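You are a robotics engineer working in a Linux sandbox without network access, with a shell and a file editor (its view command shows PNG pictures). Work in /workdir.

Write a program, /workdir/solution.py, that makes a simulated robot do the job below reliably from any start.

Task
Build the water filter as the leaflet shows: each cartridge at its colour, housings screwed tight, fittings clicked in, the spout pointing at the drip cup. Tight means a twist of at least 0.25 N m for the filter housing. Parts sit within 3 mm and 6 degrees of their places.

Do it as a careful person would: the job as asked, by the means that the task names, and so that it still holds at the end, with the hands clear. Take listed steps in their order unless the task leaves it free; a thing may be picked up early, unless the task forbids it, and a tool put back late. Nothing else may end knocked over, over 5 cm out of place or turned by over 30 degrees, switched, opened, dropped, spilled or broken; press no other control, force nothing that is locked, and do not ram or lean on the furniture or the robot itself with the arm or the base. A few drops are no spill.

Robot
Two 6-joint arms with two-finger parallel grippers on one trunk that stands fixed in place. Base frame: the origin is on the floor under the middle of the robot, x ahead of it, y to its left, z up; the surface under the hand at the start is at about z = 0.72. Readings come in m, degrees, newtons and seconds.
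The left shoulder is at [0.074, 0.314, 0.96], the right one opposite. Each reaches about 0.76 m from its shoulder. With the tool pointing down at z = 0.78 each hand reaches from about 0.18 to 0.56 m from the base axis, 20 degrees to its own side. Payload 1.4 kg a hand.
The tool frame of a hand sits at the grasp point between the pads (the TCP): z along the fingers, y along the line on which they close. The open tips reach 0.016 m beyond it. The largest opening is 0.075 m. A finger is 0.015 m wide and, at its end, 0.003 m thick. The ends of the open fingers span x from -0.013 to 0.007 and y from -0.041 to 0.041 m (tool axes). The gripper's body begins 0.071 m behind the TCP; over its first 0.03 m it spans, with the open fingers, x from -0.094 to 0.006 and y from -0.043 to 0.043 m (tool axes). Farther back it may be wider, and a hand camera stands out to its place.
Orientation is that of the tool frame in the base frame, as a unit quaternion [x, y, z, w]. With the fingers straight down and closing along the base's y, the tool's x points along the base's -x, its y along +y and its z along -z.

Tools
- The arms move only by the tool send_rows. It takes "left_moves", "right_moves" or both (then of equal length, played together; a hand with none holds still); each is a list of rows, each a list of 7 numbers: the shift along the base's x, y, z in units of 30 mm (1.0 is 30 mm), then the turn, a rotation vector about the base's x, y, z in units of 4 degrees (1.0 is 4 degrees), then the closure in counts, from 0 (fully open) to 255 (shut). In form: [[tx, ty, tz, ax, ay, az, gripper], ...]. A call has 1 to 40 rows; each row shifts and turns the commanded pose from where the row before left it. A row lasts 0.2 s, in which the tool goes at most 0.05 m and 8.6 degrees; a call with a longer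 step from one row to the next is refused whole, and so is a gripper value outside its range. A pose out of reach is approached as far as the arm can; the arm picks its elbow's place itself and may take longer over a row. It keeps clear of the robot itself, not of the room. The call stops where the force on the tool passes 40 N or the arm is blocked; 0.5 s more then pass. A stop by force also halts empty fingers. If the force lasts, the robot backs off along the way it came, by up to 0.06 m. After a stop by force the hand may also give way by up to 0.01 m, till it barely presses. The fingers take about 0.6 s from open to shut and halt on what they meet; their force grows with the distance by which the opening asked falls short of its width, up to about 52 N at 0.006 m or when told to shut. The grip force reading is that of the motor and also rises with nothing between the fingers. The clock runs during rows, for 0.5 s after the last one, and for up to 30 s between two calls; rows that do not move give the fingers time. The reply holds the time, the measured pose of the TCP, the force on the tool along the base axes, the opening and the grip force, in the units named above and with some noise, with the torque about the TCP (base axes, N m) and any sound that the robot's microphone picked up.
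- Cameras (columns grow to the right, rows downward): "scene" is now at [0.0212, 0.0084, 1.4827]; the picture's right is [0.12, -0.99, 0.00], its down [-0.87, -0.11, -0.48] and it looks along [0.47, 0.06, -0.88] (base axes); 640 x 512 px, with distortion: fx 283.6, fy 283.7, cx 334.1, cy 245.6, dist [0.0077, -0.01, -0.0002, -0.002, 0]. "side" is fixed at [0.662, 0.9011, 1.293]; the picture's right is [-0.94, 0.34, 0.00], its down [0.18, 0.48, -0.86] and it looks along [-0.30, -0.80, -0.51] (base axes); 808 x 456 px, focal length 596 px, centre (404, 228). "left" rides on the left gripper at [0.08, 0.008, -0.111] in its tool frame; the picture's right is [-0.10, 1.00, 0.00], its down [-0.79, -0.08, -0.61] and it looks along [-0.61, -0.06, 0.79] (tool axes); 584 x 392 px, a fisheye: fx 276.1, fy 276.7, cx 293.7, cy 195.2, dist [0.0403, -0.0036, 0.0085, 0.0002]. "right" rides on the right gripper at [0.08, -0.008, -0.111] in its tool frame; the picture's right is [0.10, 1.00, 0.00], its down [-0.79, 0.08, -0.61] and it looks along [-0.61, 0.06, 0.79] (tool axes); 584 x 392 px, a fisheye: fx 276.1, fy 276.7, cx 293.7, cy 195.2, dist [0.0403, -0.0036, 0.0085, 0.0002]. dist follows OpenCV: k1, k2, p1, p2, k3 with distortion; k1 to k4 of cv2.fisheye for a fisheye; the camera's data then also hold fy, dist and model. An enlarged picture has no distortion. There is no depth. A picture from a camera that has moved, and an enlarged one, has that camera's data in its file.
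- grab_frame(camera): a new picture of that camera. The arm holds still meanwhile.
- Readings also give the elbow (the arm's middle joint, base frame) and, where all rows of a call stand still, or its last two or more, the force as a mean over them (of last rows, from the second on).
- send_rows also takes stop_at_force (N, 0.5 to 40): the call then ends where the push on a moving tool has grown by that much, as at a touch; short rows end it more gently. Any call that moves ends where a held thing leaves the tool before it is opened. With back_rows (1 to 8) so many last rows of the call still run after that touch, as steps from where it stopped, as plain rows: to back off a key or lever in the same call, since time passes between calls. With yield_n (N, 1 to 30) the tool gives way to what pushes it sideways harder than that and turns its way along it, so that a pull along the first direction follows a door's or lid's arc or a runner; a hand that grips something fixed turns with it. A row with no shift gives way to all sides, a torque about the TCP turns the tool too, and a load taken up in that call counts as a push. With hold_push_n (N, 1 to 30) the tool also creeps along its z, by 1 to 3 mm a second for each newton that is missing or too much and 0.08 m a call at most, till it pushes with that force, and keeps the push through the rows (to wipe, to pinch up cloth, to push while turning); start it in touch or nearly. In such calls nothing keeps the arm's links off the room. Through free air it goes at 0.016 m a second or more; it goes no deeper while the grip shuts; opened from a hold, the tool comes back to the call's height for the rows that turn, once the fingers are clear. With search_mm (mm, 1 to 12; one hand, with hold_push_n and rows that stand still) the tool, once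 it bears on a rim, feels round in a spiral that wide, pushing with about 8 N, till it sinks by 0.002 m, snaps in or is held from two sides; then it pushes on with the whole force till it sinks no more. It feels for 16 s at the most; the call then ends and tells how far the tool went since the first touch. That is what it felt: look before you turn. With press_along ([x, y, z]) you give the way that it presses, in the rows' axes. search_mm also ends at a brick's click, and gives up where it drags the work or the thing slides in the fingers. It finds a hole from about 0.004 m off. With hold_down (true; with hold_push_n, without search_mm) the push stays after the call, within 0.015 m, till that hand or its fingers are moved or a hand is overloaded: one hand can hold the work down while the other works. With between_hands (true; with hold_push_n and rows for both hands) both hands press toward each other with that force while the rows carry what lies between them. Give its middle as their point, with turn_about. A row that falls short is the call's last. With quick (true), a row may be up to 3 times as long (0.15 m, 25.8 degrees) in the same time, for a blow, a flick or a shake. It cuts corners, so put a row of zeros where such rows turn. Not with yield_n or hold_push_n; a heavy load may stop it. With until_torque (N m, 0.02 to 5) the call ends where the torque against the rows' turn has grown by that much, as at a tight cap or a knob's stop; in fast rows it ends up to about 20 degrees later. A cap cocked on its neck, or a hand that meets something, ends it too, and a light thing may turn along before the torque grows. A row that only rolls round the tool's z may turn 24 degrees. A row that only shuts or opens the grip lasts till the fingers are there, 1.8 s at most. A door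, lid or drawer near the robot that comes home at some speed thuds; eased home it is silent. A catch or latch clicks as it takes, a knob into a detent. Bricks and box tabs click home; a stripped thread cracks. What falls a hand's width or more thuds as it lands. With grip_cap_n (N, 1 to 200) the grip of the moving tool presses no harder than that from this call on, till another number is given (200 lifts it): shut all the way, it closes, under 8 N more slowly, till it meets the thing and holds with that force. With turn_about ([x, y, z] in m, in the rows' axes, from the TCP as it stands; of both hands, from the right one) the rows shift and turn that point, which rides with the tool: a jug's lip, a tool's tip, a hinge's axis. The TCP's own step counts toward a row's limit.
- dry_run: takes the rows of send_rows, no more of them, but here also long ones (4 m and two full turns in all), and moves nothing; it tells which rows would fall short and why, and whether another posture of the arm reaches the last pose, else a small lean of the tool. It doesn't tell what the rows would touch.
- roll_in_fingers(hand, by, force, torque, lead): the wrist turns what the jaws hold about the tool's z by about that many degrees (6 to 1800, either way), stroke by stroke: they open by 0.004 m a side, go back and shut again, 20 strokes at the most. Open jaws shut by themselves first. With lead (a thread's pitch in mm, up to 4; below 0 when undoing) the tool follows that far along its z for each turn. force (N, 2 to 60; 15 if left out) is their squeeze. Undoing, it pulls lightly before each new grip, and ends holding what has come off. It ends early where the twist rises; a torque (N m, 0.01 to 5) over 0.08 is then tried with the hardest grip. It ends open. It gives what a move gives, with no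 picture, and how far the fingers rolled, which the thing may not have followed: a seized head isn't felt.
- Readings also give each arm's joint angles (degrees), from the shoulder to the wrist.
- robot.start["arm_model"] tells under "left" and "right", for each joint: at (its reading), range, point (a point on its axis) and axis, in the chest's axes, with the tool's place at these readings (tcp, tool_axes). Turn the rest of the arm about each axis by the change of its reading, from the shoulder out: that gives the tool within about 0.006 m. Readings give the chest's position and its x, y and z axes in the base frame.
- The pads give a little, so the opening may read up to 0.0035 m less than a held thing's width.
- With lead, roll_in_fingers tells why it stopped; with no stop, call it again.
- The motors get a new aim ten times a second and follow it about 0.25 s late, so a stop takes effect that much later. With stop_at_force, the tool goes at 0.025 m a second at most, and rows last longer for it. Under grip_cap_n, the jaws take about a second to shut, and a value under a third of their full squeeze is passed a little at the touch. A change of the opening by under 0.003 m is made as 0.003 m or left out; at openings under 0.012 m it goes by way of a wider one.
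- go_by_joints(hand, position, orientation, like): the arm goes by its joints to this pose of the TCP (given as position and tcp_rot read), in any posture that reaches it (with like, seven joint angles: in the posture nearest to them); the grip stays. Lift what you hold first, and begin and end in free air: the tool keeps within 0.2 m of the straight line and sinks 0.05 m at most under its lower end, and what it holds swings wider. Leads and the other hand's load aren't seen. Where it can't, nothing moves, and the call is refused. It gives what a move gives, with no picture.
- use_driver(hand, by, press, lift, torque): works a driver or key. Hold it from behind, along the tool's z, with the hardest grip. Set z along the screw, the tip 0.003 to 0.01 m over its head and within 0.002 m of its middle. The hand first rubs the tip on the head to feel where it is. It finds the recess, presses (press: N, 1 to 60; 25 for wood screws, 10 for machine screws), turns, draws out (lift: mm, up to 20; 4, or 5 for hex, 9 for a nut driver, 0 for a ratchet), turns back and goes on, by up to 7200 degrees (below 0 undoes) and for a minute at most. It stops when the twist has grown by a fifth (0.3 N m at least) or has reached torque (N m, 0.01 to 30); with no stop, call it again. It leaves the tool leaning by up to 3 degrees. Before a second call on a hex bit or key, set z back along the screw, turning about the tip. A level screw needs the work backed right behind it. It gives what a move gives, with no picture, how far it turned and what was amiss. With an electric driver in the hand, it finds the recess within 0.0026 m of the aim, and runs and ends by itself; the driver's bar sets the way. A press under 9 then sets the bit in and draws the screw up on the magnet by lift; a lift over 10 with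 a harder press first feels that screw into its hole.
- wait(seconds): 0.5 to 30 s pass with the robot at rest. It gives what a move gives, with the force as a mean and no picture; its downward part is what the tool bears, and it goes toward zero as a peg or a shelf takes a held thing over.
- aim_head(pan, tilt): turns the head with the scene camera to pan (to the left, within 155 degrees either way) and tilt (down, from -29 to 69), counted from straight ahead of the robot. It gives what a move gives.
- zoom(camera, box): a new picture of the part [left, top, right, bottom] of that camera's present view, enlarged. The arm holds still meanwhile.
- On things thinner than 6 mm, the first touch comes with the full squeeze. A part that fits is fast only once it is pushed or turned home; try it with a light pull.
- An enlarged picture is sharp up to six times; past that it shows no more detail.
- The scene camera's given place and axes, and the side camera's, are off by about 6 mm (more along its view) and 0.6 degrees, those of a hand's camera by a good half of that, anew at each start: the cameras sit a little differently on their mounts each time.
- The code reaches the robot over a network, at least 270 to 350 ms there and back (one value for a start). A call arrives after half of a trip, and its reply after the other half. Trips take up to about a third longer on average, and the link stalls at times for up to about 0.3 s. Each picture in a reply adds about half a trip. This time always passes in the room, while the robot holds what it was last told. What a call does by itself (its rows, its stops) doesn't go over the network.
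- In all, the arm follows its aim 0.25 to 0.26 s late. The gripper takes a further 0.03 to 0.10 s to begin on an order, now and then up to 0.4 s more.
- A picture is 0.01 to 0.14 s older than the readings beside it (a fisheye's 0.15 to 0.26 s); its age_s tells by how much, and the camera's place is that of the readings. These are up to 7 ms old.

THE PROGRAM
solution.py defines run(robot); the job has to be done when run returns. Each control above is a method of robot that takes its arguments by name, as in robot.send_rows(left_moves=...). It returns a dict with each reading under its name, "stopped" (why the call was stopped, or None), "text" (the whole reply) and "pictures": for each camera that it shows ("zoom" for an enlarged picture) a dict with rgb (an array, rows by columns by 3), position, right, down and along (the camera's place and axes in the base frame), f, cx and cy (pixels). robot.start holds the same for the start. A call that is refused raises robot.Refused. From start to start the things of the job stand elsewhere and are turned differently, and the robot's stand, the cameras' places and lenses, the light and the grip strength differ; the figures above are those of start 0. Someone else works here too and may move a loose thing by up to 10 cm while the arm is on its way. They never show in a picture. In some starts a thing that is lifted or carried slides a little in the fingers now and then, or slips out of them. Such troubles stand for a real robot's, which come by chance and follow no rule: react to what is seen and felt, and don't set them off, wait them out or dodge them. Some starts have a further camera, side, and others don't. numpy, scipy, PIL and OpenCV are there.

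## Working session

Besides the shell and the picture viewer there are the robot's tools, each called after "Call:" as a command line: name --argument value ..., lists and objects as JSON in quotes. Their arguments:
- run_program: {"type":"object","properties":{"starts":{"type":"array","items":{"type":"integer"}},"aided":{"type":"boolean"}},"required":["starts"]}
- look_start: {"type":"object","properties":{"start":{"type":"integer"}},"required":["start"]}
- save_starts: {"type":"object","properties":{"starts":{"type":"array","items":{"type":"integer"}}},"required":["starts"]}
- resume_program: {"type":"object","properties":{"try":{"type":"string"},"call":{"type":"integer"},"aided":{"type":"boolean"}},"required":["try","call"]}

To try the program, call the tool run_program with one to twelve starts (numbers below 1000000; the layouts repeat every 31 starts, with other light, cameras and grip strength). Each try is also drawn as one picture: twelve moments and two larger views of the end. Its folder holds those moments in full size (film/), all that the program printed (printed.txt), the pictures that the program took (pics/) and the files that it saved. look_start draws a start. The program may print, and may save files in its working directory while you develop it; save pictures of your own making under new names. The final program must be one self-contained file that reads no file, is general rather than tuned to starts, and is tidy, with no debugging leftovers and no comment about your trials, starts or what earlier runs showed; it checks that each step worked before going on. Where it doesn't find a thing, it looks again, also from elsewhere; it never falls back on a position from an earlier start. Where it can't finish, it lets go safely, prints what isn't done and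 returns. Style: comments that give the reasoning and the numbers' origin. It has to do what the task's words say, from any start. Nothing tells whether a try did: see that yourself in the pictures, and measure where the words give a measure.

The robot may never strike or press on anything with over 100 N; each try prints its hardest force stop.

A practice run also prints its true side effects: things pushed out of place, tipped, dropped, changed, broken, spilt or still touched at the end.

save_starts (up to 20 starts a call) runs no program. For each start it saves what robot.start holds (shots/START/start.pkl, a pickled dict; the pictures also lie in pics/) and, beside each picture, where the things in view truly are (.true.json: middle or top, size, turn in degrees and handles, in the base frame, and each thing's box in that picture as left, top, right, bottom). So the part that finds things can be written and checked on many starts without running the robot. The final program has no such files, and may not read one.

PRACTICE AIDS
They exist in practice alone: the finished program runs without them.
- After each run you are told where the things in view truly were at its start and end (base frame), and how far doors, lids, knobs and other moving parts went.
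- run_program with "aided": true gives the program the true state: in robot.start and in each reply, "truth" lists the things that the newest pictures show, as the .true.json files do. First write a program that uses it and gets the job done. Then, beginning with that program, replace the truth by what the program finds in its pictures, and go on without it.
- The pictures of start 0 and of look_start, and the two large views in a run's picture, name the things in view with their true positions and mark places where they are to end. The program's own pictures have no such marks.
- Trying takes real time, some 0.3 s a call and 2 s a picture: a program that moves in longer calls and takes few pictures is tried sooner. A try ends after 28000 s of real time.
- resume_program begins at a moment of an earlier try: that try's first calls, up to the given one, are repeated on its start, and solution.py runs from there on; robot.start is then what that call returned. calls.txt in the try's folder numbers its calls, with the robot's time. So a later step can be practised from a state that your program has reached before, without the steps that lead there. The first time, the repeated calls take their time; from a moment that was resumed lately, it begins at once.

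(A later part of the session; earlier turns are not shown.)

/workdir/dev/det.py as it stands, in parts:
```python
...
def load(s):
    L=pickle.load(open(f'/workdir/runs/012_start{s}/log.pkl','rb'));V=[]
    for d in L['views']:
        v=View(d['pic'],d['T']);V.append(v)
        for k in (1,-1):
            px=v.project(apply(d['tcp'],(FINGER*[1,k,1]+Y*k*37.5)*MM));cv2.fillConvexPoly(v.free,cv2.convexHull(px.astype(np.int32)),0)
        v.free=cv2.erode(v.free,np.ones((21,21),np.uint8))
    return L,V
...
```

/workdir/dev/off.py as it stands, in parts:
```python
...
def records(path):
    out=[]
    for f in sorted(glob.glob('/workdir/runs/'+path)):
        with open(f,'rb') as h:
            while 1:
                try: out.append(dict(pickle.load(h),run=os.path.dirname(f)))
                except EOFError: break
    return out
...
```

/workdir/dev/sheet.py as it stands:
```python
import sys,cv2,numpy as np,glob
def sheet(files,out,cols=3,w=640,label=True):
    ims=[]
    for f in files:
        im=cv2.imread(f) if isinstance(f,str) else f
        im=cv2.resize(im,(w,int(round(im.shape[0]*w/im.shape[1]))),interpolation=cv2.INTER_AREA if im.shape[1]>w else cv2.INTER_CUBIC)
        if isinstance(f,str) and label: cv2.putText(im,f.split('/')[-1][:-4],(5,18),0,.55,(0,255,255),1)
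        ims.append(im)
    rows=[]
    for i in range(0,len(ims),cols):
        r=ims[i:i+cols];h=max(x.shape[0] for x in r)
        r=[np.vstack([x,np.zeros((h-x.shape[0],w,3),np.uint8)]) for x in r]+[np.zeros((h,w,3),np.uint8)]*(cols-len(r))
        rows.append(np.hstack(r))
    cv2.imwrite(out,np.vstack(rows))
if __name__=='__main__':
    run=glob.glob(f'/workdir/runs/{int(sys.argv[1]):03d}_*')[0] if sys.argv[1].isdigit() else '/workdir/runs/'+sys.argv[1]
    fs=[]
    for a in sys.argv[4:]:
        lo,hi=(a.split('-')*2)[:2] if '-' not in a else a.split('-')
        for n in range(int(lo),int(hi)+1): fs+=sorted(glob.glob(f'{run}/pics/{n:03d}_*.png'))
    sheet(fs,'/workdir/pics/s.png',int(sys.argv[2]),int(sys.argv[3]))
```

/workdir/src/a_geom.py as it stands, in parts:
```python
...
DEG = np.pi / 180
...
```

View /workdir/runs/033_start0/film.png

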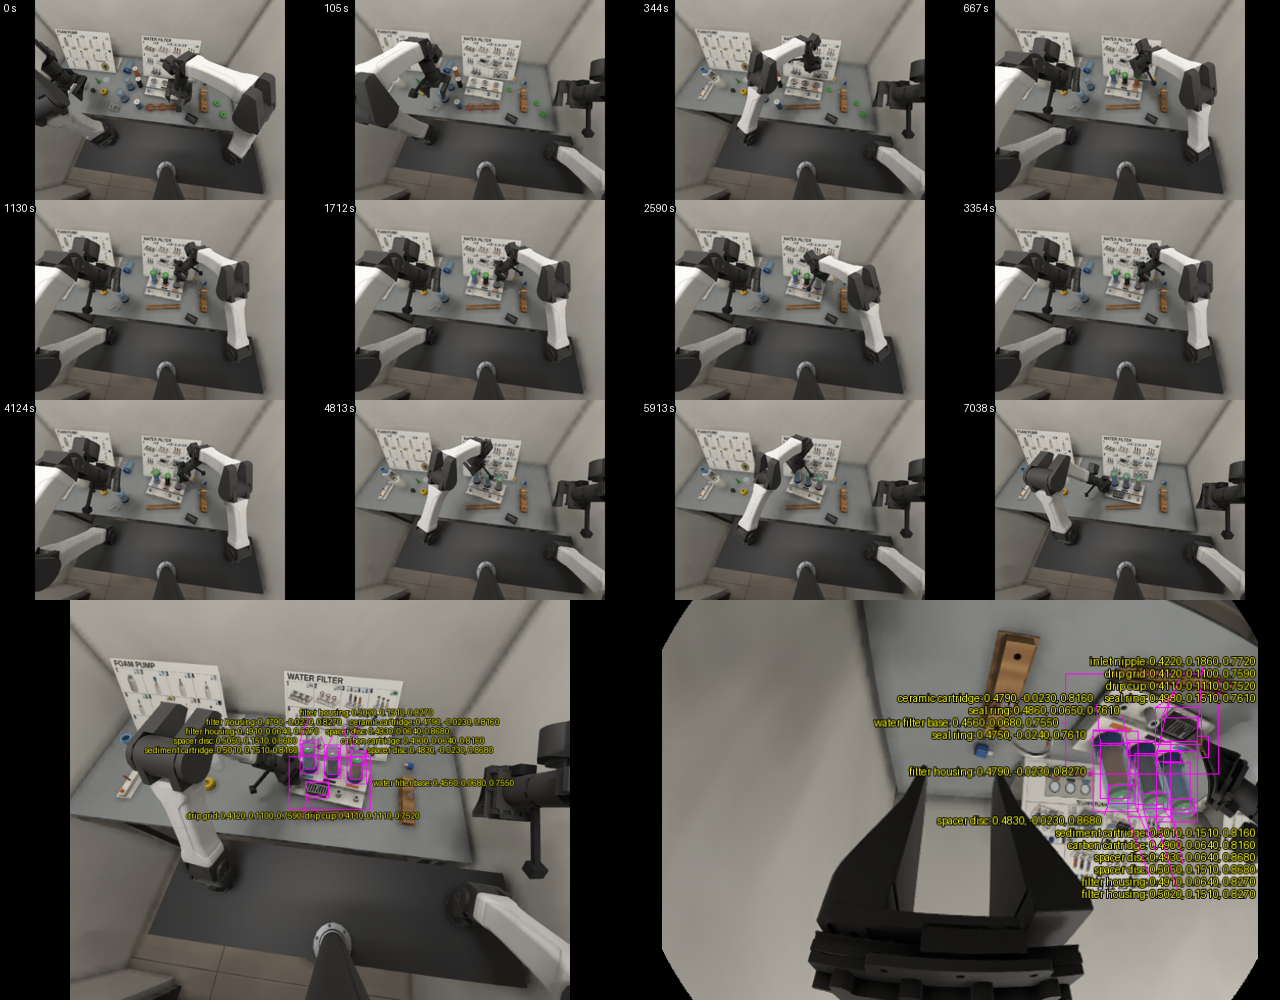

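```bash
cd /workdir; grep -E "CHECKPOINT|TROUBLE|REPLY|END" runs/033_start0/notes.txt | cut -c1-170
```

```text
#0 0s CHECKPOINT wake cpu 0
#6 8s CHECKPOINT learn_arms cpu 0
#39 75s CHECKPOINT take_stock cpu 3
#76 113s CHECKPOINT order_seats cpu 65
#76 113s CHECKPOINT install seal ring -88 cpu 65
#95 187s CHECKPOINT install seal ring 88 cpu 67
#119 246s TROUBLE advance it does not sit as it should
#131 276s TROUBLE advance it does not sit as it should
#138 295s CHECKPOINT install seal ring 0 cpu 69
#161 350s TROUBLE advance it does not sit as it should
#168 368s CHECKPOINT install ceramic cartridge 88 cpu 71
#190 421s CHECKPOINT install carbon cartridge 0 cpu 72
#212 473s CHECKPOINT install sediment cartridge -88 cpu 73
#233 527s CHECKPOINT install spacer disc -88 cpu 74
#256 584s CHECKPOINT install spacer disc 0 cpu 76
#277 632s CHECKPOINT install spacer disc 88 cpu 78
#297 681s CHECKPOINT install housing 88 cpu 80
#337 789s CHECKPOINT screw housing 88 cpu 82
#390 940s REPLY stopped in row 5 (right hand): the torque grew by the amount asked; the commanded pose is now the measured one {"right joints allow a turn about the tool'
#400 956s REPLY stopped in row 3 (right hand): the torque grew by the amount asked; the commanded pose is now the measured one {"right joints allow a turn about the tool'
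#417 996s REPLY stopped in row 27 (right hand): the held thing left the tool; the commanded pose is now the measured one {"right joints allow a turn about the tool's z of
#418 997s REPLY stopped in row 1 (right hand): the held thing left the tool; the commanded pose is now the measured one {"right joints allow a turn about the tool's z of"
#429 1020s REPLY stopped in row 4 (right hand): the torque grew by the amount asked; the commanded pose is now the measured one {"right joints allow a turn about the tool
#439 1036s REPLY stopped in row 4 (right hand): the torque grew by the amount asked; the commanded pose is now the measured one {"right joints allow a turn about the tool
#449 1051s REPLY stopped in row 4 (right hand): the torque grew by the amount asked; the commanded pose is now the measured one {"right joints allow a turn about the tool
#459 1066s REPLY stopped in row 4 (right hand): the torque grew by the amount asked; the commanded pose is now the measured one {"right joints allow a turn about the tool
#479 1108s REPLY stopped in row 4 (right hand): the torque grew by the amount asked; the commanded pose is now the measured one {"right joints allow a turn about the tool
#489 1123s REPLY stopped in row 4 (right hand): the torque grew by the amount asked; the commanded pose is now the measured one {"right joints allow a turn about the tool
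#499 1138s REPLY stopped in row 4 (right hand): the torque grew by the amount asked; the commanded pose is now the measured one {"right joints allow a turn about the tool
#509 1154s REPLY stopped in row 3 (right hand): the torque grew by the amount asked; the commanded pose is now the measured one {"right joints allow a turn about the tool
#519 1169s REPLY stopped in row 4 (right hand): the torque grew by the amount asked; the commanded pose is now the measured one {"right joints allow a turn about the tool
#531 1189s REPLY stopped in row 4 (right hand): the torque grew by the amount asked; the commanded pose is now the measured one {"right joints allow a turn about the tool
#541 1205s REPLY stopped in row 4 (right hand): the torque grew by the amount asked; the commanded pose is now the measured one {"right joints allow a turn about the tool
#558 1238s REPLY stopped in row 4 (right hand): the torque grew by the amount asked; the commanded pose is now the measured one {"right joints allow a turn about the tool
#568 1253s REPLY stopped in row 4 (right hand): the torque grew by the amount asked; the commanded pose is now the measured one {"right joints allow a turn about the tool
#585 1287s REPLY stopped in row 4 (right hand): the torque grew by the amount asked; the commanded pose is now the measured one {"right joints allow a turn about the tool
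#596 1305s REPLY stopped in row 4 (right hand): the torque grew by the amount asked; the commanded pose is now the measured one {"right joints allow a turn about the tool
#606 1320s REPLY stopped in row 4 (right hand): the torque grew by the amount asked; the commanded pose is now the measured one {"right joints allow a turn about the tool
#616 1336s REPLY stopped in row 4 (right hand): the torque grew by the amount asked; the commanded pose is now the measured one {"right joints allow a turn about the tool
#626 1350s REPLY stopped in row 4 (right hand): the torque grew by the amount asked; the commanded pose is now the measured one {"right joints allow a turn about the tool
#636 1365s REPLY stopped in row 4 (right hand): the torque grew by the amount asked; the commanded pose is now the measured one {"right joints allow a turn about the tool
#646 1380s REPLY stopped in row 3 (right hand): the torque grew by the amount asked; the commanded pose is now the measured one {"right joints allow a turn about the tool
#656 1395s REPLY stopped in row 4 (right hand): the torque grew by the amount asked; the commanded pose is now the measured one {"right joints allow a turn about the tool
#666 1411s REPLY stopped in row 4 (right hand): the torque grew by the amount asked; the commanded pose is now the measured one {"right joints allow a turn about the tool
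#676 1426s REPLY stopped in row 4 (right hand): the torque grew by the amount asked; the commanded pose is now the measured one {"right joints allow a turn about the tool
#693 1460s REPLY stopped in row 4 (right hand): the torque grew by the amount asked; the commanded pose is now the measured one {"right joints allow a turn about the tool
#710 1493s REPLY stopped in row 5 (right hand): the torque grew by the amount asked; the commanded pose is now the measured one {"right joints allow a turn about the tool
#720 1509s REPLY stopped in row 4 (right hand): the torque grew by the amount asked; the commanded pose is now the measured one {"right joints allow a turn about the tool
#730 1524s REPLY stopped in row 4 (right hand): the torque grew by the amount asked; the commanded pose is now the measured one {"right joints allow a turn about the tool
#741 1542s REPLY stopped in row 3 (right hand): the torque grew by the amount asked; the commanded pose is now the measured one {"right joints allow a turn about the tool
#751 1556s REPLY stopped in row 3 (right hand): the torque grew by the amount asked; the commanded pose is now the measured one {"right joints allow a turn about the tool
#768 1590s REPLY stopped in row 4 (right hand): the torque grew by the amount asked; the commanded pose is now the measured one {"right joints allow a turn about the tool
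#785 1623s REPLY stopped in row 5 (right hand): the torque grew by the amount asked; the commanded pose is now the measured one {"right joints allow a turn about the tool
#812 1681s REPLY stopped in row 4 (right hand): the torque grew by the amount asked; the commanded pose is now the measured one {"right joints allow a turn about the tool
#822 1696s REPLY stopped in row 3 (right hand): the torque grew by the amount asked; the commanded pose is now the measured one {"right joints allow a turn about the tool
#832 1711s REPLY stopped in row 3 (right hand): the torque grew by the amount asked; the commanded pose is now the measured one {"right joints allow a turn about the tool
#842 1726s REPLY stopped in row 4 (right hand): the torque grew by the amount asked; the commanded pose is now the measured one {"right joints allow a turn about the tool
#853 1744s REPLY stopped in row 4 (right hand): the torque grew by the amount asked; the commanded pose is now the measured one {"right joints allow a turn about the tool
#863 1760s REPLY stopped in row 4 (right hand): the torque grew by the amount asked; the commanded pose is now the measured one {"right joints allow a turn about the tool
#880 1793s REPLY stopped in row 4 (right hand): the torque grew by the amount asked; the commanded pose is now the measured one {"right joints allow a turn about the tool
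#907 1850s REPLY stopped in row 4 (right hand): the torque grew by the amount asked; the commanded pose is now the measured one {"right joints allow a turn about the tool
#917 1866s REPLY stopped in row 4 (right hand): the torque grew by the amount asked; the commanded pose is now the measured one {"right joints allow a turn about the tool
#928 1884s REPLY stopped in row 3 (right hand): the torque grew by the amount asked; the commanded pose is now the measured one {"right joints allow a turn about the tool
#939 1901s REPLY stopped in row 3 (right hand): the torque grew by the amount asked; the commanded pose is now the measured one {"right joints allow a turn about the tool
#949 1916s REPLY stopped in row 4 (right hand): the torque grew by the amount asked; the commanded pose is now the measured one {"right joints allow a turn about the tool
#959 1931s REPLY stopped in row 3 (right hand): the torque grew by the amount asked; the commanded pose is now the measured one {"right joints allow a turn about the tool
#969 1946s REPLY stopped in row 4 (right hand): the torque grew by the amount asked; the commanded pose is now the measured one {"right joints allow a turn about the tool
#986 1980s REPLY stopped in row 4 (right hand): the torque grew by the amount asked; the commanded pose is now the measured one {"right joints allow a turn about the tool
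#998 2000s REPLY stopped in row 4 (right hand): the torque grew by the amount asked; the commanded pose is now the measured one {"right joints allow a turn about the tool
#1008 2015s REPLY stopped in row 3 (right hand): the torque grew by the amount asked; the commanded pose is now the measured one {"right joints allow a turn about the too
#1018 2030s REPLY stopped in row 3 (right hand): the torque grew by the amount asked; the commanded pose is now the measured one {"right joints allow a turn about the too
#1038 2069s REPLY stopped in row 4 (right hand): the torque grew by the amount asked; the commanded pose is now the measured one {"right joints allow a turn about the too
#1048 2084s REPLY stopped in row 4 (right hand): the torque grew by the amount asked; the commanded pose is now the measured one {"right joints allow a turn about the too
#1058 2099s REPLY stopped in row 4 (right hand): the torque grew by the amount asked; the commanded pose is now the measured one {"right joints allow a turn about the too
#1068 2115s REPLY stopped in row 4 (right hand): the torque grew by the amount asked; the commanded pose is now the measured one {"right joints allow a turn about the too
#1078 2130s REPLY stopped in row 4 (right hand): the torque grew by the amount asked; the commanded pose is now the measured one {"right joints allow a turn about the too
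#1088 2145s REPLY stopped in row 4 (right hand): the torque grew by the amount asked; the commanded pose is now the measured one {"right joints allow a turn about the too
#1098 2161s REPLY stopped in row 4 (right hand): the torque grew by the amount asked; the commanded pose is now the measured one {"right joints allow a turn about the too
#1109 2178s REPLY stopped in row 3 (right hand): the torque grew by the amount asked; the commanded pose is now the measured one {"right joints allow a turn about the too
#1119 2193s REPLY stopped in row 4 (right hand): the torque grew by the amount asked; the commanded pose is now the measured one {"right joints allow a turn about the too
#1129 2208s REPLY stopped in row 3 (right hand): the torque grew by the amount asked; the commanded pose is now the measured one {"right joints allow a turn about the too
#1144 2241s TROUBLE advance it is not screwed down tight
#1162 2281s REPLY stopped in row 3 (right hand): the torque grew by the amount asked; the commanded pose is now the measured one {"right joints allow a turn about the too
#1179 2315s REPLY stopped in row 4 (right hand): the torque grew by the amount asked; the commanded pose is now the measured one {"right joints allow a turn about the too
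#1189 2330s REPLY stopped in row 3 (right hand): the torque grew by the amount asked; the commanded pose is now the measured one {"right joints allow a turn about the too
#1199 2345s REPLY stopped in row 3 (right hand): the torque grew by the amount asked; the commanded pose is now the measured one {"right joints allow a turn about the too
#1209 2359s REPLY stopped in row 3 (right hand): the torque grew by the amount asked; the commanded pose is now the measured one {"right joints allow a turn about the too
#1226 2393s REPLY stopped in row 3 (right hand): the torque grew by the amount asked; the commanded pose is now the measured one {"right joints allow a turn about the too
#1236 2408s REPLY stopped in row 3 (right hand): the torque grew by the amount asked; the commanded pose is now the measured one {"right joints allow a turn about the too
#1247 2426s REPLY stopped in row 2 (right hand): the torque grew by the amount asked; the commanded pose is now the measured one {"right joints allow a turn about the too
#1264 2459s REPLY stopped in row 4 (right hand): the torque grew by the amount asked; the commanded pose is now the measured one {"right joints allow a turn about the too
#1274 2474s REPLY stopped in row 3 (right hand): the torque grew by the amount asked; the commanded pose is now the measured one {"right joints allow a turn about the too
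#1284 2489s REPLY stopped in row 3 (right hand): the torque grew by the amount asked; the commanded pose is now the measured one {"right joints allow a turn about the too
#1295 2507s REPLY stopped in row 3 (right hand): the torque grew by the amount asked; the commanded pose is now the measured one {"right joints allow a turn about the too
#1305 2521s REPLY stopped in row 3 (right hand): the torque grew by the amount asked; the commanded pose is now the measured one {"right joints allow a turn about the too
#1315 2537s REPLY stopped in row 3 (right hand): the torque grew by the amount asked; the commanded pose is now the measured one {"right joints allow a turn about the too
#1325 2551s REPLY stopped in row 3 (right hand): the torque grew by the amount asked; the commanded pose is now the measured one {"right joints allow a turn about the too
#1335 2566s REPLY stopped in row 3 (right hand): the torque grew by the amount asked; the commanded pose is now the measured one {"right joints allow a turn about the too
#1355 2606s REPLY stopped in row 3 (right hand): the torque grew by the amount asked; the commanded pose is now the measured one {"right joints allow a turn about the too
#1366 2624s REPLY stopped in row 4 (right hand): the torque grew by the amount asked; the commanded pose is now the measured one {"right joints allow a turn about the too
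#1376 2639s REPLY stopped in row 3 (right hand): the torque grew by the amount asked; the commanded pose is now the measured one {"right joints allow a turn about the too
#1386 2654s REPLY stopped in row 3 (right hand): the torque grew by the amount asked; the commanded pose is now the measured one {"right joints allow a turn about the too
< truncated lines 104-158 >
...e measured one {"right joints allow a turn about the too
#2079 3834s REPLY stopped in row 3 (right hand): the torque grew by the amount asked; the commanded pose is now the measured one {"right joints allow a turn about the too
#2096 3867s REPLY stopped in row 4 (right hand): the torque grew by the amount asked; the commanded pose is now the measured one {"right joints allow a turn about the too
#2113 3900s REPLY stopped in row 3 (right hand): the torque grew by the amount asked; the commanded pose is now the measured one {"right joints allow a turn about the too
#2125 3920s REPLY stopped in row 2 (right hand): the torque grew by the amount asked; the commanded pose is now the measured one {"right joints allow a turn about the too
#2142 3953s REPLY stopped in row 3 (right hand): the torque grew by the amount asked; the commanded pose is now the measured one {"right joints allow a turn about the too
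#2152 3968s REPLY stopped in row 3 (right hand): the torque grew by the amount asked; the commanded pose is now the measured one {"right joints allow a turn about the too
#2166 3994s REPLY stopped in row 3 (right hand): the torque grew by the amount asked; the commanded pose is now the measured one {"right joints allow a turn about the too
#2176 4009s REPLY stopped in row 3 (right hand): the torque grew by the amount asked; the commanded pose is now the measured one {"right joints allow a turn about the too
#2186 4024s REPLY stopped in row 3 (right hand): the torque grew by the amount asked; the commanded pose is now the measured one {"right joints allow a turn about the too
#2196 4039s REPLY stopped in row 3 (right hand): the torque grew by the amount asked; the commanded pose is now the measured one {"right joints allow a turn about the too
#2206 4054s REPLY stopped in row 3 (right hand): the torque grew by the amount asked; the commanded pose is now the measured one {"right joints allow a turn about the too
#2216 4068s REPLY stopped in row 3 (right hand): the torque grew by the amount asked; the commanded pose is now the measured one {"right joints allow a turn about the too
#2226 4083s REPLY stopped in row 3 (right hand): the torque grew by the amount asked; the commanded pose is now the measured one {"right joints allow a turn about the too
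#2236 4097s REPLY stopped in row 3 (right hand): the torque grew by the amount asked; the commanded pose is now the measured one {"right joints allow a turn about the too
#2253 4131s REPLY stopped in row 4 (right hand): the torque grew by the amount asked; the commanded pose is now the measured one {"right joints allow a turn about the too
#2263 4146s REPLY stopped in row 4 (right hand): the torque grew by the amount asked; the commanded pose is now the measured one {"right joints allow a turn about the too
#2273 4161s REPLY stopped in row 3 (right hand): the torque grew by the amount asked; the commanded pose is now the measured one {"right joints allow a turn about the too
#2286 4190s REPLY stopped in row 1 (right hand): the held thing left the tool; the commanded pose is now the measured one {"right joints allow a turn about the tool's z o
#2302 4226s CHECKPOINT install housing 0 cpu 115
#2332 4302s CHECKPOINT screw housing 0 cpu 116
#2372 4422s REPLY stopped in row 5 (left hand): the torque grew by the amount asked; the commanded pose is now the measured one {"left joints allow a turn about the tool'
#2382 4437s REPLY stopped in row 3 (left hand): the torque grew by the amount asked; the commanded pose is now the measured one {"left joints allow a turn about the tool'
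#2392 4453s REPLY stopped in row 4 (left hand): the torque grew by the amount asked; the commanded pose is now the measured one {"left joints allow a turn about the tool'
#2419 4511s REPLY stopped in row 3 (left hand): the torque grew by the amount asked; the commanded pose is now the measured one {"left joints allow a turn about the tool'
#2436 4544s REPLY stopped in row 3 (left hand): the torque grew by the amount asked; the commanded pose is now the measured one {"left joints allow a turn about the tool'
#2453 4577s REPLY stopped in row 3 (left hand): the torque grew by the amount asked; the commanded pose is now the measured one {"left joints allow a turn about the tool'
#2471 4613s CHECKPOINT install housing -88 cpu 119
#2475 4621s TROUBLE advance it is not where it was
#2488 4653s TROUBLE advance the fingers did not close on it
#2539 4776s CHECKPOINT screw housing -88 cpu 127
#2575 4890s REPLY stopped in row 30 (left hand): the torque grew by the amount asked; the commanded pose is now the measured one {"left joints allow a turn about the tool
#2585 4908s REPLY stopped in row 3 (left hand): the torque grew by the amount asked; the commanded pose is now the measured one {"left joints allow a turn about the tool'
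#2602 4942s REPLY stopped in row 4 (left hand): the torque grew by the amount asked; the commanded pose is now the measured one {"left joints allow a turn about the tool'
#2619 4976s REPLY stopped in row 4 (left hand): the torque grew by the amount asked; the commanded pose is now the measured one {"left joints allow a turn about the tool'
#2636 5009s REPLY stopped in row 4 (left hand): the torque grew by the amount asked; the commanded pose is now the measured one {"left joints allow a turn about the tool'
#2653 5043s REPLY stopped in row 4 (left hand): the torque grew by the amount asked; the commanded pose is now the measured one {"left joints allow a turn about the tool'
#2670 5076s REPLY stopped in row 4 (left hand): the torque grew by the amount asked; the commanded pose is now the measured one {"left joints allow a turn about the tool'
#2687 5110s REPLY stopped in row 4 (left hand): the torque grew by the amount asked; the commanded pose is now the measured one {"left joints allow a turn about the tool'
#2704 5144s REPLY stopped in row 4 (left hand): the torque grew by the amount asked; the commanded pose is now the measured one {"left joints allow a turn about the tool'
#2721 5178s REPLY stopped in row 4 (left hand): the torque grew by the amount asked; the commanded pose is now the measured one {"left joints allow a turn about the tool'
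#2731 5193s REPLY stopped in row 4 (left hand): the torque grew by the amount asked; the commanded pose is now the measured one {"left joints allow a turn about the tool'
#2741 5208s REPLY stopped in row 4 (left hand): the torque grew by the amount asked; the commanded pose is now the measured one {"left joints allow a turn about the tool'
#2758 5241s REPLY stopped in row 4 (left hand): the torque grew by the amount asked; the commanded pose is now the measured one {"left joints allow a turn about the tool'
#2775 5275s REPLY stopped in row 5 (left hand): the torque grew by the amount asked; the commanded pose is now the measured one {"left joints allow a turn about the tool'
#2785 5290s REPLY stopped in row 3 (left hand): the torque grew by the amount asked; the commanded pose is now the measured one {"left joints allow a turn about the tool'
#2802 5323s REPLY stopped in row 4 (left hand): the torque grew by the amount asked; the commanded pose is now the measured one {"left joints allow a turn about the tool'
#2812 5338s REPLY stopped in row 3 (left hand): the torque grew by the amount asked; the commanded pose is now the measured one {"left joints allow a turn about the tool'
#2829 5371s REPLY stopped in row 4 (left hand): the torque grew by the amount asked; the commanded pose is now the measured one {"left joints allow a turn about the tool'
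#2846 5404s REPLY stopped in row 4 (left hand): the torque grew by the amount asked; the commanded pose is now the measured one {"left joints allow a turn about the tool'
#2857 5422s REPLY stopped in row 5 (left hand): the torque grew by the amount asked; the commanded pose is now the measured one {"left joints allow a turn about the tool'
#2874 5456s REPLY stopped in row 4 (left hand): the torque grew by the amount asked; the commanded pose is now the measured one {"left joints allow a turn about the tool'
#2891 5490s REPLY stopped in row 5 (left hand): the torque grew by the amount asked; the commanded pose is now the measured one {"left joints allow a turn about the tool'
#2908 5523s REPLY stopped in row 4 (left hand): the torque grew by the amount asked; the commanded pose is now the measured one {"left joints allow a turn about the tool'
#2925 5557s REPLY stopped in row 3 (left hand): the torque grew by the amount asked; the commanded pose is now the measured one {"left joints allow a turn about the tool'
#2936 5574s REPLY stopped in row 4 (left hand): the torque grew by the amount asked; the commanded pose is now the measured one {"left joints allow a turn about the tool'
#2948 5594s REPLY stopped in row 3 (left hand): the torque grew by the amount asked; the commanded pose is now the measured one {"left joints allow a turn about the tool'
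#2965 5628s REPLY stopped in row 3 (left hand): the torque grew by the amount asked; the commanded pose is now the measured one {"left joints allow a turn about the tool'
#2982 5660s REPLY stopped in row 5 (left hand): the torque grew by the amount asked; the commanded pose is now the measured one {"left joints allow a turn about the tool'
#2996 5686s REPLY stopped in row 4 (left hand): the torque grew by the amount asked; the commanded pose is now the measured one {"left joints allow a turn about the tool'
#3006 5701s REPLY stopped in row 4 (left hand): the torque grew by the amount asked; the commanded pose is now the measured one {"left joints allow a turn about the tool'
#3023 5734s REPLY stopped in row 4 (left hand): the torque grew by the amount asked; the commanded pose is now the measured one {"left joints allow a turn about the tool'
#3033 5749s REPLY stopped in row 3 (left hand): the torque grew by the amount asked; the commanded pose is now the measured one {"left joints allow a turn about the tool'
#3050 5783s REPLY stopped in row 5 (left hand): the torque grew by the amount asked; the commanded pose is now the measured one {"left joints allow a turn about the tool'
#3067 5817s REPLY stopped in row 3 (left hand): the torque grew by the amount asked; the commanded pose is now the measured one {"left joints allow a turn about the tool'
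#3084 5850s REPLY stopped in row 4 (left hand): the torque grew by the amount asked; the commanded pose is now the measured one {"left joints allow a turn about the tool'
#3101 5884s REPLY stopped in row 4 (left hand): the torque grew by the amount asked; the commanded pose is now the measured one {"left joints allow a turn about the tool'
#3118 5918s REPLY stopped in row 4 (left hand): the torque grew by the amount asked; the commanded pose is now the measured one {"left joints allow a turn about the tool'
#3135 5952s REPLY stopped in row 3 (left hand): the torque grew by the amount asked; the commanded pose is now the measured one {"left joints allow a turn about the tool'
#3152 5985s REPLY stopped in row 4 (left hand): the torque grew by the amount asked; the commanded pose is now the measured one {"left joints allow a turn about the tool'
#3169 6019s REPLY stopped in row 4 (left hand): the torque grew by the amount asked; the commanded pose is now the measured one {"left joints allow a turn about the tool'
#3186 6052s REPLY stopped in row 3 (left hand): the torque grew by the amount asked; the commanded pose is now the measured one {"left joints allow a turn about the tool'
#3203 6085s REPLY stopped in row 4 (left hand): the torque grew by the amount asked; the commanded pose is now the measured one {"left joints allow a turn about the tool'
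#3214 6103s REPLY stopped in row 3 (left hand): the torque grew by the amount asked; the commanded pose is now the measured one {"left joints allow a turn about the tool'
#3224 6118s REPLY stopped in row 4 (left hand): the torque grew by the amount asked; the commanded pose is now the measured one {"left joints allow a turn about the tool'
#3241 6152s REPLY stopped in row 4 (left hand): the torque grew by the amount asked; the commanded pose is now the measured one {"left joints allow a turn about the tool'
#3258 6186s REPLY stopped in row 4 (left hand): the torque grew by the amount asked; the commanded pose is now the measured one {"left joints allow a turn about the tool'
#3269 6204s REPLY stopped in row 4 (left hand): the torque grew by the amount asked; the commanded pose is now the measured one {"left joints allow a turn about the tool'
#3286 6237s REPLY stopped in row 5 (left hand): the torque grew by the amount asked; the commanded pose is now the measured one {"left joints allow a turn about the tool'
#3303 6271s REPLY stopped in row 5 (left hand): the torque grew by the amount asked; the commanded pose is now the measured one {"left joints allow a turn about the tool'
#3313 6292s REPLY stopped in row 23 (left hand): the held thing left the tool; the commanded pose is now the measured one {"left joints allow a turn about the tool's z of
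#3328 6324s CHECKPOINT install drip cup -37 cpu 140
#3332 6335s TROUBLE advance it is not where it was
#3364 6415s TROUBLE advance it does not sit as it should
#3376 6450s TROUBLE advance something is in the fingers' way
#3414 6561s TROUBLE advance it does not go in
#3443 6621s CHECKPOINT install drip grid -37 cpu 149
#3472 6698s CHECKPOINT install inlet nipple -112 cpu 151
#3482 6726s REPLY stopped in row 8 (right hand): the force on the tool passed its limit at 40 N (the readings are from after the stop); the commanded pose is now the meas
#3482 6726s TROUBLE advance stopped in row 8 (right hand): the force on the tool passed its limit at 40 N (the readings are from after the stop); the commanded pose is no
#3495 6760s TROUBLE advance no free way
#3528 6839s TROUBLE advance no free way
#3558 6919s REPLY stopped in row 9 (right hand): the arm was blocked; the commanded pose is now the measured one {"right joints allow a turn about the tool's z of": [100.
#3568 6939s TROUBLE advance it does not sit as it should
#3578 6966s TROUBLE advance something is in the fingers' way
#3589 6995s TROUBLE advance something is in the fingers' way
#3604 7028s TROUBLE advance the base is not where it was
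#3605 7028s TROUBLE advance no room to put it down
#3606 7028s TROUBLE advance no room to put it down
#3606 7028s CHECKPOINT <lambda> cpu 179
#3607 7028s TROUBLE <lambda> no room to put it down
#3608 7028s TROUBLE <lambda> no room to put it down
#3609 7028s TROUBLE <lambda> no room to put it down
#3610 7028s TROUBLE <lambda> no room to put it down
#3611 7028s TROUBLE <lambda> no room to put it down
#3612 7028s TROUBLE <lambda> no room to put it down
#3613 7028s TROUBLE <lambda> no room to put it down
#3614 7028s TROUBLE <lambda> no room to put it down
#3615 7028s TROUBLE <lambda> no room to put it down
#3615 7028s END cpu 183
```

```bash
cd /workdir && awk -F'[# ]' '$2>=297 && $2<=470' runs/033_start0/notes.txt | grep -v -E " REPLY| land " | cut -c1-175 | sed 's/  */ /g' | head -90
```

```text
#297 681s base sup 0.92 n 256 sh 0.52 [-0.25 -0.08 -0.45 -0.01 -0. 0.01]
#297 681s seated spacer disc 0.97 78 [-0.19 0.51 0. ] [-0.48 0.7 ] 0.0
#297 681s CHECKPOINT install housing 88 cpu 80
#297 681s PLAN housing 0.87 left 31 6 True [ 0.5 -0. 0.76]
#301 690s loose sup 0.91 n 109 sh 0.80 [ 0.73 -2.26 0.56 -0.02 0.13 -0.01] 0.47
#304 700s grip 53.8 25.8 [-0.55 0.42 0.8 0.01 -0.08 -0.15]
#306 704s held sup 0.99 n 120 sh 0.81 [ 0.22 2.39 -1.34 1.46 -0.58 -0.24]
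#309 710s held sup 1.17 n 121 sh 0.81 [ 1.03 -0.14 -0.74 0.02 0.5 0.01]
#309 710s base sup 0.00 n 0 sh 0.00 [ 0. 0. 0.06 0.03 0.05 -0. ]
#309 710s under sup 1.00 n 52 sh 0.55 [ 3.15 -0.67 -1.18 0.28 0.15 0.43]
#314 722s held sup 1.19 n 121 sh 0.81 [-0.49 0.02 -0.09 0.06 0.49 0.01]
#314 722s base sup 1.00 n 12 sh 0.02 [ 0.71 0.16 0.26 0.04 0.03 -0.02]
#314 722s under sup 1.00 n 37 sh 0.39 [ 2.22 -0.74 -0.79 0.02 -0.03 0.02]
#315 729s at [ 0.66 1.49 104.85] [-0.15 -0.3 ] [-1.5 2. -1.6]
#316 729s held sup 1.08 n 121 sh 0.81 [-0.07 -0.03 -0. 0.03 0.07 0.02]
#316 729s at [ 0.69 1.42 104.85] [-0.13 -0.23] [-1.5 2. -1.6]
#318 735s held sup 1.06 n 121 sh 0.81 [-1.33 0.09 0.34 -0.1 1.22 -0.06]
#318 735s base sup 1.00 n 52 sh 0.11 [ 0.39 -0.11 -0.02 0.01 -0.05 -0.11]
#322 744s held sup 1.00 n 120 sh 0.81 [-0.21 -0.02 -0.09 0. 0.22 0. ]
#322 744s base sup 0.96 n 77 sh 0.17 [-0.05 -0.56 0.07 0.02 -0.05 0.1 ]
#323 750s at [ 1.7 4.52 11.97] [-0.43 -0.87] [-3.2 2.8 1.4]
#323 750s at [ 1.7 4.52 11.97] [-0.43 -0.87] [-3.2 2.8 1.4]
#325 753s held sup 1.06 n 120 sh 0.81 [-0.75 0.03 0.01 -0.07 0.44 -0.03]
#325 753s base sup 0.97 n 58 sh 0.13 [-0.06 0.09 -0.06 -0.02 -0. -0.09]
#328 766s at [ 3.42 3.81 12.15] [-0.94 -1.16] [0.1 0.2 1.8]
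#328 766s at [ 3.42 3.81 12.15] [-0.94 -1.16] [0.1 0.2 1.8]
#330 769s held sup 1.04 n 120 sh 0.81 [-0.4 -0.05 0.04 -0. 0.12 0.01]
#330 769s base sup 0.93 n 57 sh 0.12 [ 0.08 0.44 0.05 0.03 -0.02 0.11]
#332 781s at [-0.13 0.7 6.7 ] [ 0.19 -0.21] [ 0.2 -0.2 0.1]
#333 781s held sup 1.04 n 121 sh 0.81 [-0.74 -0.3 -0.32 -0.1 0.25 0.03]
#333 781s at [ 0.22 -0.01 6.38] [0.07 0.03] [ 0.2 -0.2 0.1]
#337 789s base sup 0.86 n 22 sh 0.05 [-0.12 -0.17 -0.5 0.01 0.15 -0.28]
#337 789s seated housing 0.9 117 [ 0.03 -1.04 9.16] [0.08 1.17] -0.0
#337 789s CHECKPOINT screw housing 88 cpu 82
#337 789s STROKE 1.38 right [ 40. 93.89 -26.11]
#342 802s base sup 0.86 n 251 sh 0.49 [-0.71 -0.23 1.23 -0.06 -0.18 0.21]
#342 802s housing sup 0.92 n 155 sh 1.00 [ 0.06 -1.09 -0.62 -0.34 0.24 -0. ] [1.08 0.13 8.55]
#345 816s stroke 119.11 119.11 0.16 None [-0.35 0.68 3.13]
#349 824s base sup 0.87 n 254 sh 0.50 [-0.05 -0.48 -0.66 -0.04 0.01 -0.06]
#349 824s housing sup 0.93 n 152 sh 1.00 [ 0.04 0.49 -0.68 -0.34 0.19 -0. ] [0.6 0.13 6.54]
#352 837s stroke 119.22 238.34 0.23 None [-0.32 0.55 1.51]
#356 844s base sup 0.87 n 263 sh 0.51 [-0.47 -0.3 -0.77 -0.03 0.05 -0.02]
#356 844s housing sup 0.94 n 153 sh 1.00 [ 0. 0.13 0.12 -0.1 0.28 -0. ] [0.46 0.12 5.34]
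#359 852s twist -0.01 -177.62 [-5. -0.4 -2. ]
#362 863s stroke 117.54 355.87 0.1 None [0.98 0.07 6.53]
#366 871s base sup 0.85 n 265 sh 0.52 [ 0.18 0.38 0.58 0.02 -0.03 0.01]
#366 871s housing sup 0.96 n 153 sh 1.00 [-0.03 -0. 0.02 -0.07 0.21 -0. ] [0.47 0.08 4.05]
#369 885s stroke 119.09 474.96 0.07 None [-0.09 0.67 3.24]
#373 892s base sup 0.86 n 267 sh 0.52 [-0.13 -0.12 -0.1 -0.01 -0.02 -0.01]
#373 892s housing sup 0.95 n 153 sh 1.00 [ 0.04 0.15 -0.2 0.05 0.29 -0. ] [0.32 0.11 2.53]
#376 906s stroke 119.49 594.45 0.06 None [0.52 0.76 2.26]
#380 913s base sup 0.85 n 259 sh 0.51 [-0.07 -0.19 -0.41 -0. 0.04 -0.02]
#380 913s housing sup 0.99 n 152 sh 1.00 [-0.02 0.23 0.01 0.24 0.21 0. ] [0.09 0.08 1.21]
#383 926s stroke 119.52 713.98 0.1 None [ 0.87 0.65 -0.13]
#387 934s base sup 0.85 n 267 sh 0.52 [-0.3 0.14 -0.06 0. 0.02 -0.05]
#387 934s housing sup 0.95 n 153 sh 1.00 [-0.07 0.13 0.01 0.39 0.34 0. ] [-0.04 -0.01 -0.11]
#390 940s stroke 11.64 725.62 0.0 stopped in row 5 (right hand): the torque grew by the amount asked; the commanded pose is now the measured one [ 3.17 -6.44 5.68]
#394 944s base sup 0.85 n 260 sh 0.51 [ 0.78 0.15 0.82 0.02 -0.03 -0. ]
#394 944s housing sup 0.92 n 152 sh 1.00 [0.02 0. 0.18 0.48 0.18 0. ] [-0.04 0.02 -0.05]
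#397 952s twist 0.12 -176.01 [-3.9 -0.4 0. ]
#400 956s stroke 1.32 726.94 -0.12 stopped in row 3 (right hand): the torque grew by the amount asked; the commanded pose is now the measured one [ 3.27 -3.96 2.91]
#404 959s base sup 0.84 n 256 sh 0.50 [ 0.59 -0.76 -0.06 -0.02 -0.02 -0.08]
#404 959s housing sup 0.91 n 147 sh 0.97 [-0. 0. -0.08 0.45 0.16 0. ] [-0.04 0.01 -0.15]
#407 967s twist 0.16 -176.15 [-10.5 -3.1 -0.5]
#408 969s twist 0.24 -176.25 [-5.6 -1. 0. ]
#409 972s twist 0.28 -176.29 [-6.1 -0.6 0.1]
#410 974s twist 0.25 -176.36 [-0.6 0.3 0.6]
#411 977s twist 0.24 -176.4 [-1.7 0.5 -0.7]
#412 980s twist 0.29 -176.41 [-3.2 -0.7 -1.6]
#413 982s twist 0.3 -176.41 [-4.7 -1.3 -0.6]
#414 985s twist 0.25 -176.42 [-8.7 -2.5 -0.4]
#417 996s stroke 123.68 850.62 0.01 stopped in row 27 (right hand): the held thing left the tool; the commanded pose is now the measured one [ 29.99 -18.42 21.5 ]
#421 1004s base sup 0.85 n 252 sh 0.49 [-1.81 0.05 0.28 0.03 -0.02 -0.87]
#421 1004s housing sup 0.90 n 145 sh 0.95 [ 0.08 0.13 1.09 0.29 -0.17 0. ] [-0.17 0.08 -0.43]
#424 1011s twist 0.15 -176.23 [-4.9 -1.4 -0.7]
#425 1014s twist 0.22 -176.32 [2.3 0.8 0.3]
#426 1017s twist 0.12 -176.42 [-2. -0.7 0. ]
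#429 1020s stroke 3.15 853.77 -0.17 stopped in row 4 (right hand): the torque grew by the amount asked; the commanded pose is now the measured one [ 2.99 -4.74 0. ]
#433 1024s base sup 0.86 n 256 sh 0.50 [-0.39 -0.25 -0.31 -0.06 0.02 0.01]
#433 1024s housing sup 0.92 n 146 sh 0.96 [-0.15 0.05 -0.03 0.53 0.32 0. ] [-0.21 -0.07 -0.5 ]
#436 1032s twist 0.04 -175.77 [-5.1 -2.1 0.5]
#439 1036s stroke 4.05 857.83 0.16 stopped in row 4 (right hand): the torque grew by the amount asked; the commanded pose is now the measured one [ 4.65 -4.28 2.86]
#443 1040s base sup 0.87 n 255 sh 0.50 [ 1.21 -0.72 -0.29 0.03 0.02 0.17]
#443 1040s housing sup 0.97 n 152 sh 1.00 [ 0.05 -0.17 0.31 0.34 0.17 0. ] [-0.05 -0.01 -0.23]
#446 1047s twist 0.04 -176.0 [0.9 0.4 0.8]
#449 1051s stroke 2.66 860.48 0.09 stopped in row 4 (right hand): the torque grew by the amount asked; the commanded pose is now the measured one [ 2.86 -4.38 5.85]
#453 1054s base sup 0.85 n 258 sh 0.51 [ 0.69 -0.79 0.19 -0.01 -0.01 -0.06]
#453 1054s housing sup 0.95 n 146 sh 0.96 [ 0.03 0.14 -0.2 0.35 0.17 0. ] [-0.19 0.01 -0.46]
#456 1062s twist 0.12 -175.98 [0.8 1. 0. ]
#459 1066s stroke 2.24 862.73 0.09 stopped in row 4 (right hand): the torque grew by the amount asked; the commanded pose is now the measured one [ 2.35 -5.87 4.08]
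```

```bash
cd /workdir && cat dev/off.py | head -40; cat > /tmp/t1.py <<'E'
import sys;sys.path.insert(0,'/workdir/dev')
from off import *
R=records('033_start0/moves.pkl') if False else None
import pickle
def recs(p):
    f=open(p,'rb');o=[]
    while True:
        try:o.append(pickle.load(f))
        except EOFError:return o
M=recs('/workdir/runs/033_start0/moves.pkl')
for m in M:
    if 395<=m['call']<=417 or 2286<=m['call']<=2300:
        print(m['call'],m['who'][:6],'q',(m['q']/DEG).round(1),'lead',((m['aim']-m['q'])/DEG).round(1),'F',m['force'],'T',m['torque'],m['opening'],m['squeeze'])
E
python3 /tmp/t1.py | sed 's/  */ /g'
```

```text
"offline: from off import *  -> names of solution.py; job=restore(None,'013_start0/ck_cal.pkl')"
import sys;sys.path[:0]=['/workdir/dev']
exec(compile(open('/workdir/solution.py').read(),'solution.py','exec'),globals())
from sheet import sheet
def note(*w):
    w=list(w)
    if len(w)>2 and isinstance(w[1],Fit):
        f=w[1];w[1:3]=['sup %.2f n %d sh %.2f'%(f.support,f.count,f.share),difference(f.T,w[2])/U6]
    print(*w)

import json
def records(path):
    out=[]
    for f in sorted(glob.glob('/workdir/runs/'+path)):
        with open(f,'rb') as h:
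            while 1:
                try: out.append(dict(pickle.load(h),run=os.path.dirname(f)))
                except EOFError: break
    return out
_js={}
def view_of(r):
    if r['run'] not in _js: _js[r['run']]=[(f,json.load(open(f))) for f in glob.glob(r['run']+'/pics/*zoom.json')]
    f,j=min(_js[r['run']],key=lambda x:norm(np.subtract(x[1]['position'],r['key'][0]))*100+norm(np.subtract(x[1]['along'],r['key'][1]))*10+abs(x[1]['f']-r['key'][2])*.01)
    v=View(dict(j,rgb=cv2.imread(f[:-4]+'png')[...,::-1].copy()),r['viewT']);v.free=np.kron(np.unpackbits(r['free'])[:292*292].reshape(292,292),np.ones((2,2),np.uint8))
    v.covers=[(KINDS_BY_NAME[k].shape,T,1.5*MM) for k,T in r['covers'] if k in KINDS_BY_NAME];return v
395 shake q [ 25.8 51.2 -30.7 51.2 36.5 -66.3] lead [-0.1 -0.7 0.9 -0.8 0. 0.6] F [3.5 1.3 0.7] T [0.02 0.03 0. ] 0.0677 0.0
396 grip q [ 25.8 51.2 -30.7 51.4 36.6 -66.3] lead [-0.1 -0.7 0.9 -1. -0.1 0.6] F [-0.9 1.4 0.1] T [-0.08 0.31 0.05] 0.0531 35.9
397 exert q [ 25.8 51.6 -31.6 52.2 36.1 -65.8] lead [-0.7 -0.4 0.2 -0.3 -0.8 2.9] F [-3.9 -0.4 0. ] T [ 0.19 -0.68 0.13] 0.0531 35.8
398 relax q [ 26. 51.9 -32.1 52.8 36.1 -66.5] lead [-0.2 -0.3 -0.2 -0.1 0.1 0.6] F [-5.9 -2.2 -0.4] T [ 0.12 -0.2 -0.02] 0.0531 36.2
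399 grip q [ 25.9 52. -32.4 53.1 36.1 -66.6] lead [-0.2 -0.4 0.1 -0.4 0.1 0.7] F [-10.9 -3.1 -1.7] T [ 0.05 -0.48 -0.14] 0.0531 26.7
400 follow q [ 26.2 50.4 -29.2 49.7 36. -64.6] lead [0. 0. 0. 0. 0. 0.] F [-7.5 -3.5 0.1] T [ 0.13 -0.21 -0.09] 0.0531 25.8
401 relax q [ 26.2 50.8 -30.1 50.6 35.8 -64.8] lead [-0.1 -0.4 0.2 -0.4 0.3 0.1] F [-9.6 -4.6 -0.3] T [ 0.16 -0.23 -0.06] 0.0531 26.0
402 grip q [ 26.1 50.8 -30.1 50.4 35.8 -64.8] lead [-0. -0.4 0.2 -0.2 0.3 0.1] F [1.6 0.2 0.3] T [-0.03 -0.03 -0.01] 0.0682 0.1
403 follow q [ 25.8 51. -30.8 51.5 36.4 -66.2] lead [-0.3 0.5 0.4 -0.5 0.6 0. ] F [-12.2 -4.5 -0.8] T [ 0. -0.08 -0.09] 0.0682 0.1
405 shake q [ 25.6 50.9 -30.8 51.6 36.4 -66.1] lead [-0. -0.4 0.9 -1.1 0.1 0.2] F [-4.2 -1.4 -1.2] T [-0.03 0.07 0. ] 0.0682 0.1
406 grip q [ 25.7 50.9 -31.1 52.2 36.5 -66.1] lead [-0.1 -0.4 1.2 -1.7 0. 0.2] F [-6.2 -2.1 0. ] T [ 0.08 -0.21 0.01] 0.053 36.4
407 exert q [ 25.6 51.5 -32.4 53.4 36. -65.9] lead [-0.6 -0.6 0.6 -0.7 -0.8 3.2] F [-10.5 -3.1 -0.5] T [ 0.41 -0.8 0.2 ] 0.053 35.3
408 exert q [ 25.7 52.3 -34.1 54.9 35.7 -65.9] lead [-0.7 -0.9 1.1 -1. -0.9 3.4] F [-5.6 -1. 0. ] T [ 0.18 -0.83 0.26] 0.053 36.4
409 exert q [ 25.7 52.8 -35.2 55.7 35.4 -65.9] lead [-0.7 -0.5 0.4 -0.4 -1. 3.5] F [-6.1 -0.6 0.1] T [ 0.24 -0.83 0.3 ] 0.053 36.5
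410 exert q [ 25.8 53.2 -36.1 56.5 35.1 -65.9] lead [-0.7 -0.4 0.2 -0.3 -0.9 3.5] F [-0.6 0.3 0.6] T [ 0.24 -0.73 0.25] 0.0531 36.4
411 exert q [ 25.9 54. -37.7 57.8 34.7 -66. ] lead [-0.7 -0.8 0.9 -0.9 -0.8 3.6] F [-1.7 0.5 -0.7] T [ 0.2 -0.7 0.25] 0.0531 36.2
412 exert q [ 26. 54.8 -39.4 59.2 34.5 -66. ] lead [-0.7 -0.9 1. -0.9 -0.9 3.5] F [-3.2 -0.7 -1.6] T [ 0.24 -0.75 0.3 ] 0.0531 36.8
413 exert q [ 26.1 55.4 -40.6 60.2 34. -66. ] lead [-0.8 -0.6 0.5 -0.5 -0.6 3.5] F [-4.7 -1.3 -0.6] T [ 0.25 -0.77 0.32] 0.0531 36.9
414 exert q [ 26.3 56.2 -42.5 61.8 33.3 -66. ] lead [-0.8 -0.9 1.2 -1.1 -0.3 3.6] F [-8.7 -2.5 -0.4] T [ 0.22 -0.82 0.28] 0.0531 37.0
415 relax q [ 26.4 56.9 -44. 62.9 33.2 -66.5] lead [-0.2 -0.7 0.8 -0.6 0.2 0.4] F [-7.6 -2.4 0.8] T [ 0.2 -0.72 -0.26] 0.0531 36.5
416 grip q [ 26.4 57.7 -45.5 64.1 33.2 -66.7] lead [-0.2 -1.5 2.3 -1.9 0.2 0.6] F [-10.2 -3.9 -0.4] T [ 0.26 -0.72 -0.19] 0.0531 25.9
417 follow q [ 39.5 50.4 -31.2 48.3 -43.1 57.5] lead [0. 0. 0. 0. 0. 0.] F [-5.6 -7. -0.4] T [ 0. -0.23 -0.02] 0.0 40.2
2286 relax q [ 39.5 45.8 -22.7 48.6 -45.6 63.9] lead [0. 0. 0. 0. 0. 0.] F [-1.9 -2.1 -0.9] T [-0.07 -0.09 -0.03] 0.0083 0.1
2287 grip q [ 39.3 45.7 -22.6 48.5 -44.7 63.9] lead [ 0.2 0.1 -0.1 0.1 -1. -0. ] F [0. 0. 0.9] T [-0.05 -0.1 -0.06] 0.0675 0.0
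2288 follow q [ 25. 47.6 -24.1 52.3 36.7 -72. ] lead [-1. 0.1 0.7 -0.5 1.9 -0.9] F [-8.6 -3. -1.1] T [-0.05 -0.1 -0.08] 0.0675 0.0
2290 shake q [ 25.3 46.4 -22.4 51.8 36.6 -71.9] lead [-0.8 -0.8 1.3 -1.2 1.4 -0.3] F [-7.3 -2.2 -0.3] T [ 0.03 -0.01 0.01] 0.0675 0.0
2291 grip q [ 25.2 46.3 -22.4 51.8 36.6 -72. ] lead [-0.8 -0.8 1.3 -1.2 1.4 -0.2] F [-0.8 0.4 0.1] T [ 0.05 -0.21 -0.08] 0.0536 35.3
2292 exert q [ 25.6 46.9 -23.7 53. 35.2 -70.8] lead [-1. -0.9 1.4 -1.3 0.3 2.8] F [ 1.1 -0.5 0.3] T [ 0.18 -0.27 0.4 ] 0.0538 35.6
2293 exert q [ 25.9 47.4 -25. 54. 34. -70.1] lead [-1. -0.9 1.2 -1.2 0.2 3.3] F [ 2. -0.1 -0.1] T [ 0.18 -0.45 0.39] 0.0538 36.1
2294 exert q [ 26.3 47.7 -25.9 54.8 32.6 -69.2] lead [-1. -0.7 0.9 -0.9 0.4 3.2] F [-8.7 -4.3 -0.1] T [ 0.24 -0.84 0.35] 0.0538 36.4
2295 exert q [ 26.8 48.4 -27.5 56.2 30.9 -68.4] lead [-1.2 -1. 1.6 -1.6 0.7 3.3] F [-7.1 -2.5 0.4] T [ 0.14 -0.68 0.37] 0.0538 36.7
2296 exert q [ 27.3 49. -29. 57.4 29.3 -67.7] lead [-1.1 -1. 1.5 -1.4 0.7 3.5] F [-7.9 -3.1 0.4] T [ 0.28 -0.88 0.3 ] 0.0538 36.8
2297 exert q [ 27.8 49.5 -30.2 58.5 27.9 -67.3] lead [-1.1 -0.9 1.2 -1.2 0.5 3.9] F [-8.8 -4. 0. ] T [ 0.29 -0.83 0.44] 0.0539 36.9
2298 exert q [ 28.3 50.3 -31.9 59.9 26.3 -67. ] lead [-1.2 -1.1 1.7 -1.6 0.7 4. ] F [-4.9 -2.2 0.6] T [ 0.32 -0.83 0.5 ] 0.0539 36.6
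2299 relax q [ 28.8 50.7 -32.9 60.8 25.8 -67.2] lead [-0.6 -0.8 1. -1. 0.6 0.6] F [-10.2 -5.4 0.4] T [ 0.37 -0.78 -0.04] 0.0539 37.2
2300 grip q [ 28.9 50.8 -33.1 60.9 25.5 -66.9] lead [-0.7 -0.9 1.2 -1.2 0.9 0.3] F [-7.9 -4.2 -1.8] T [ 0.14 -0.03 0.1 ] 0.0678 0.1
```

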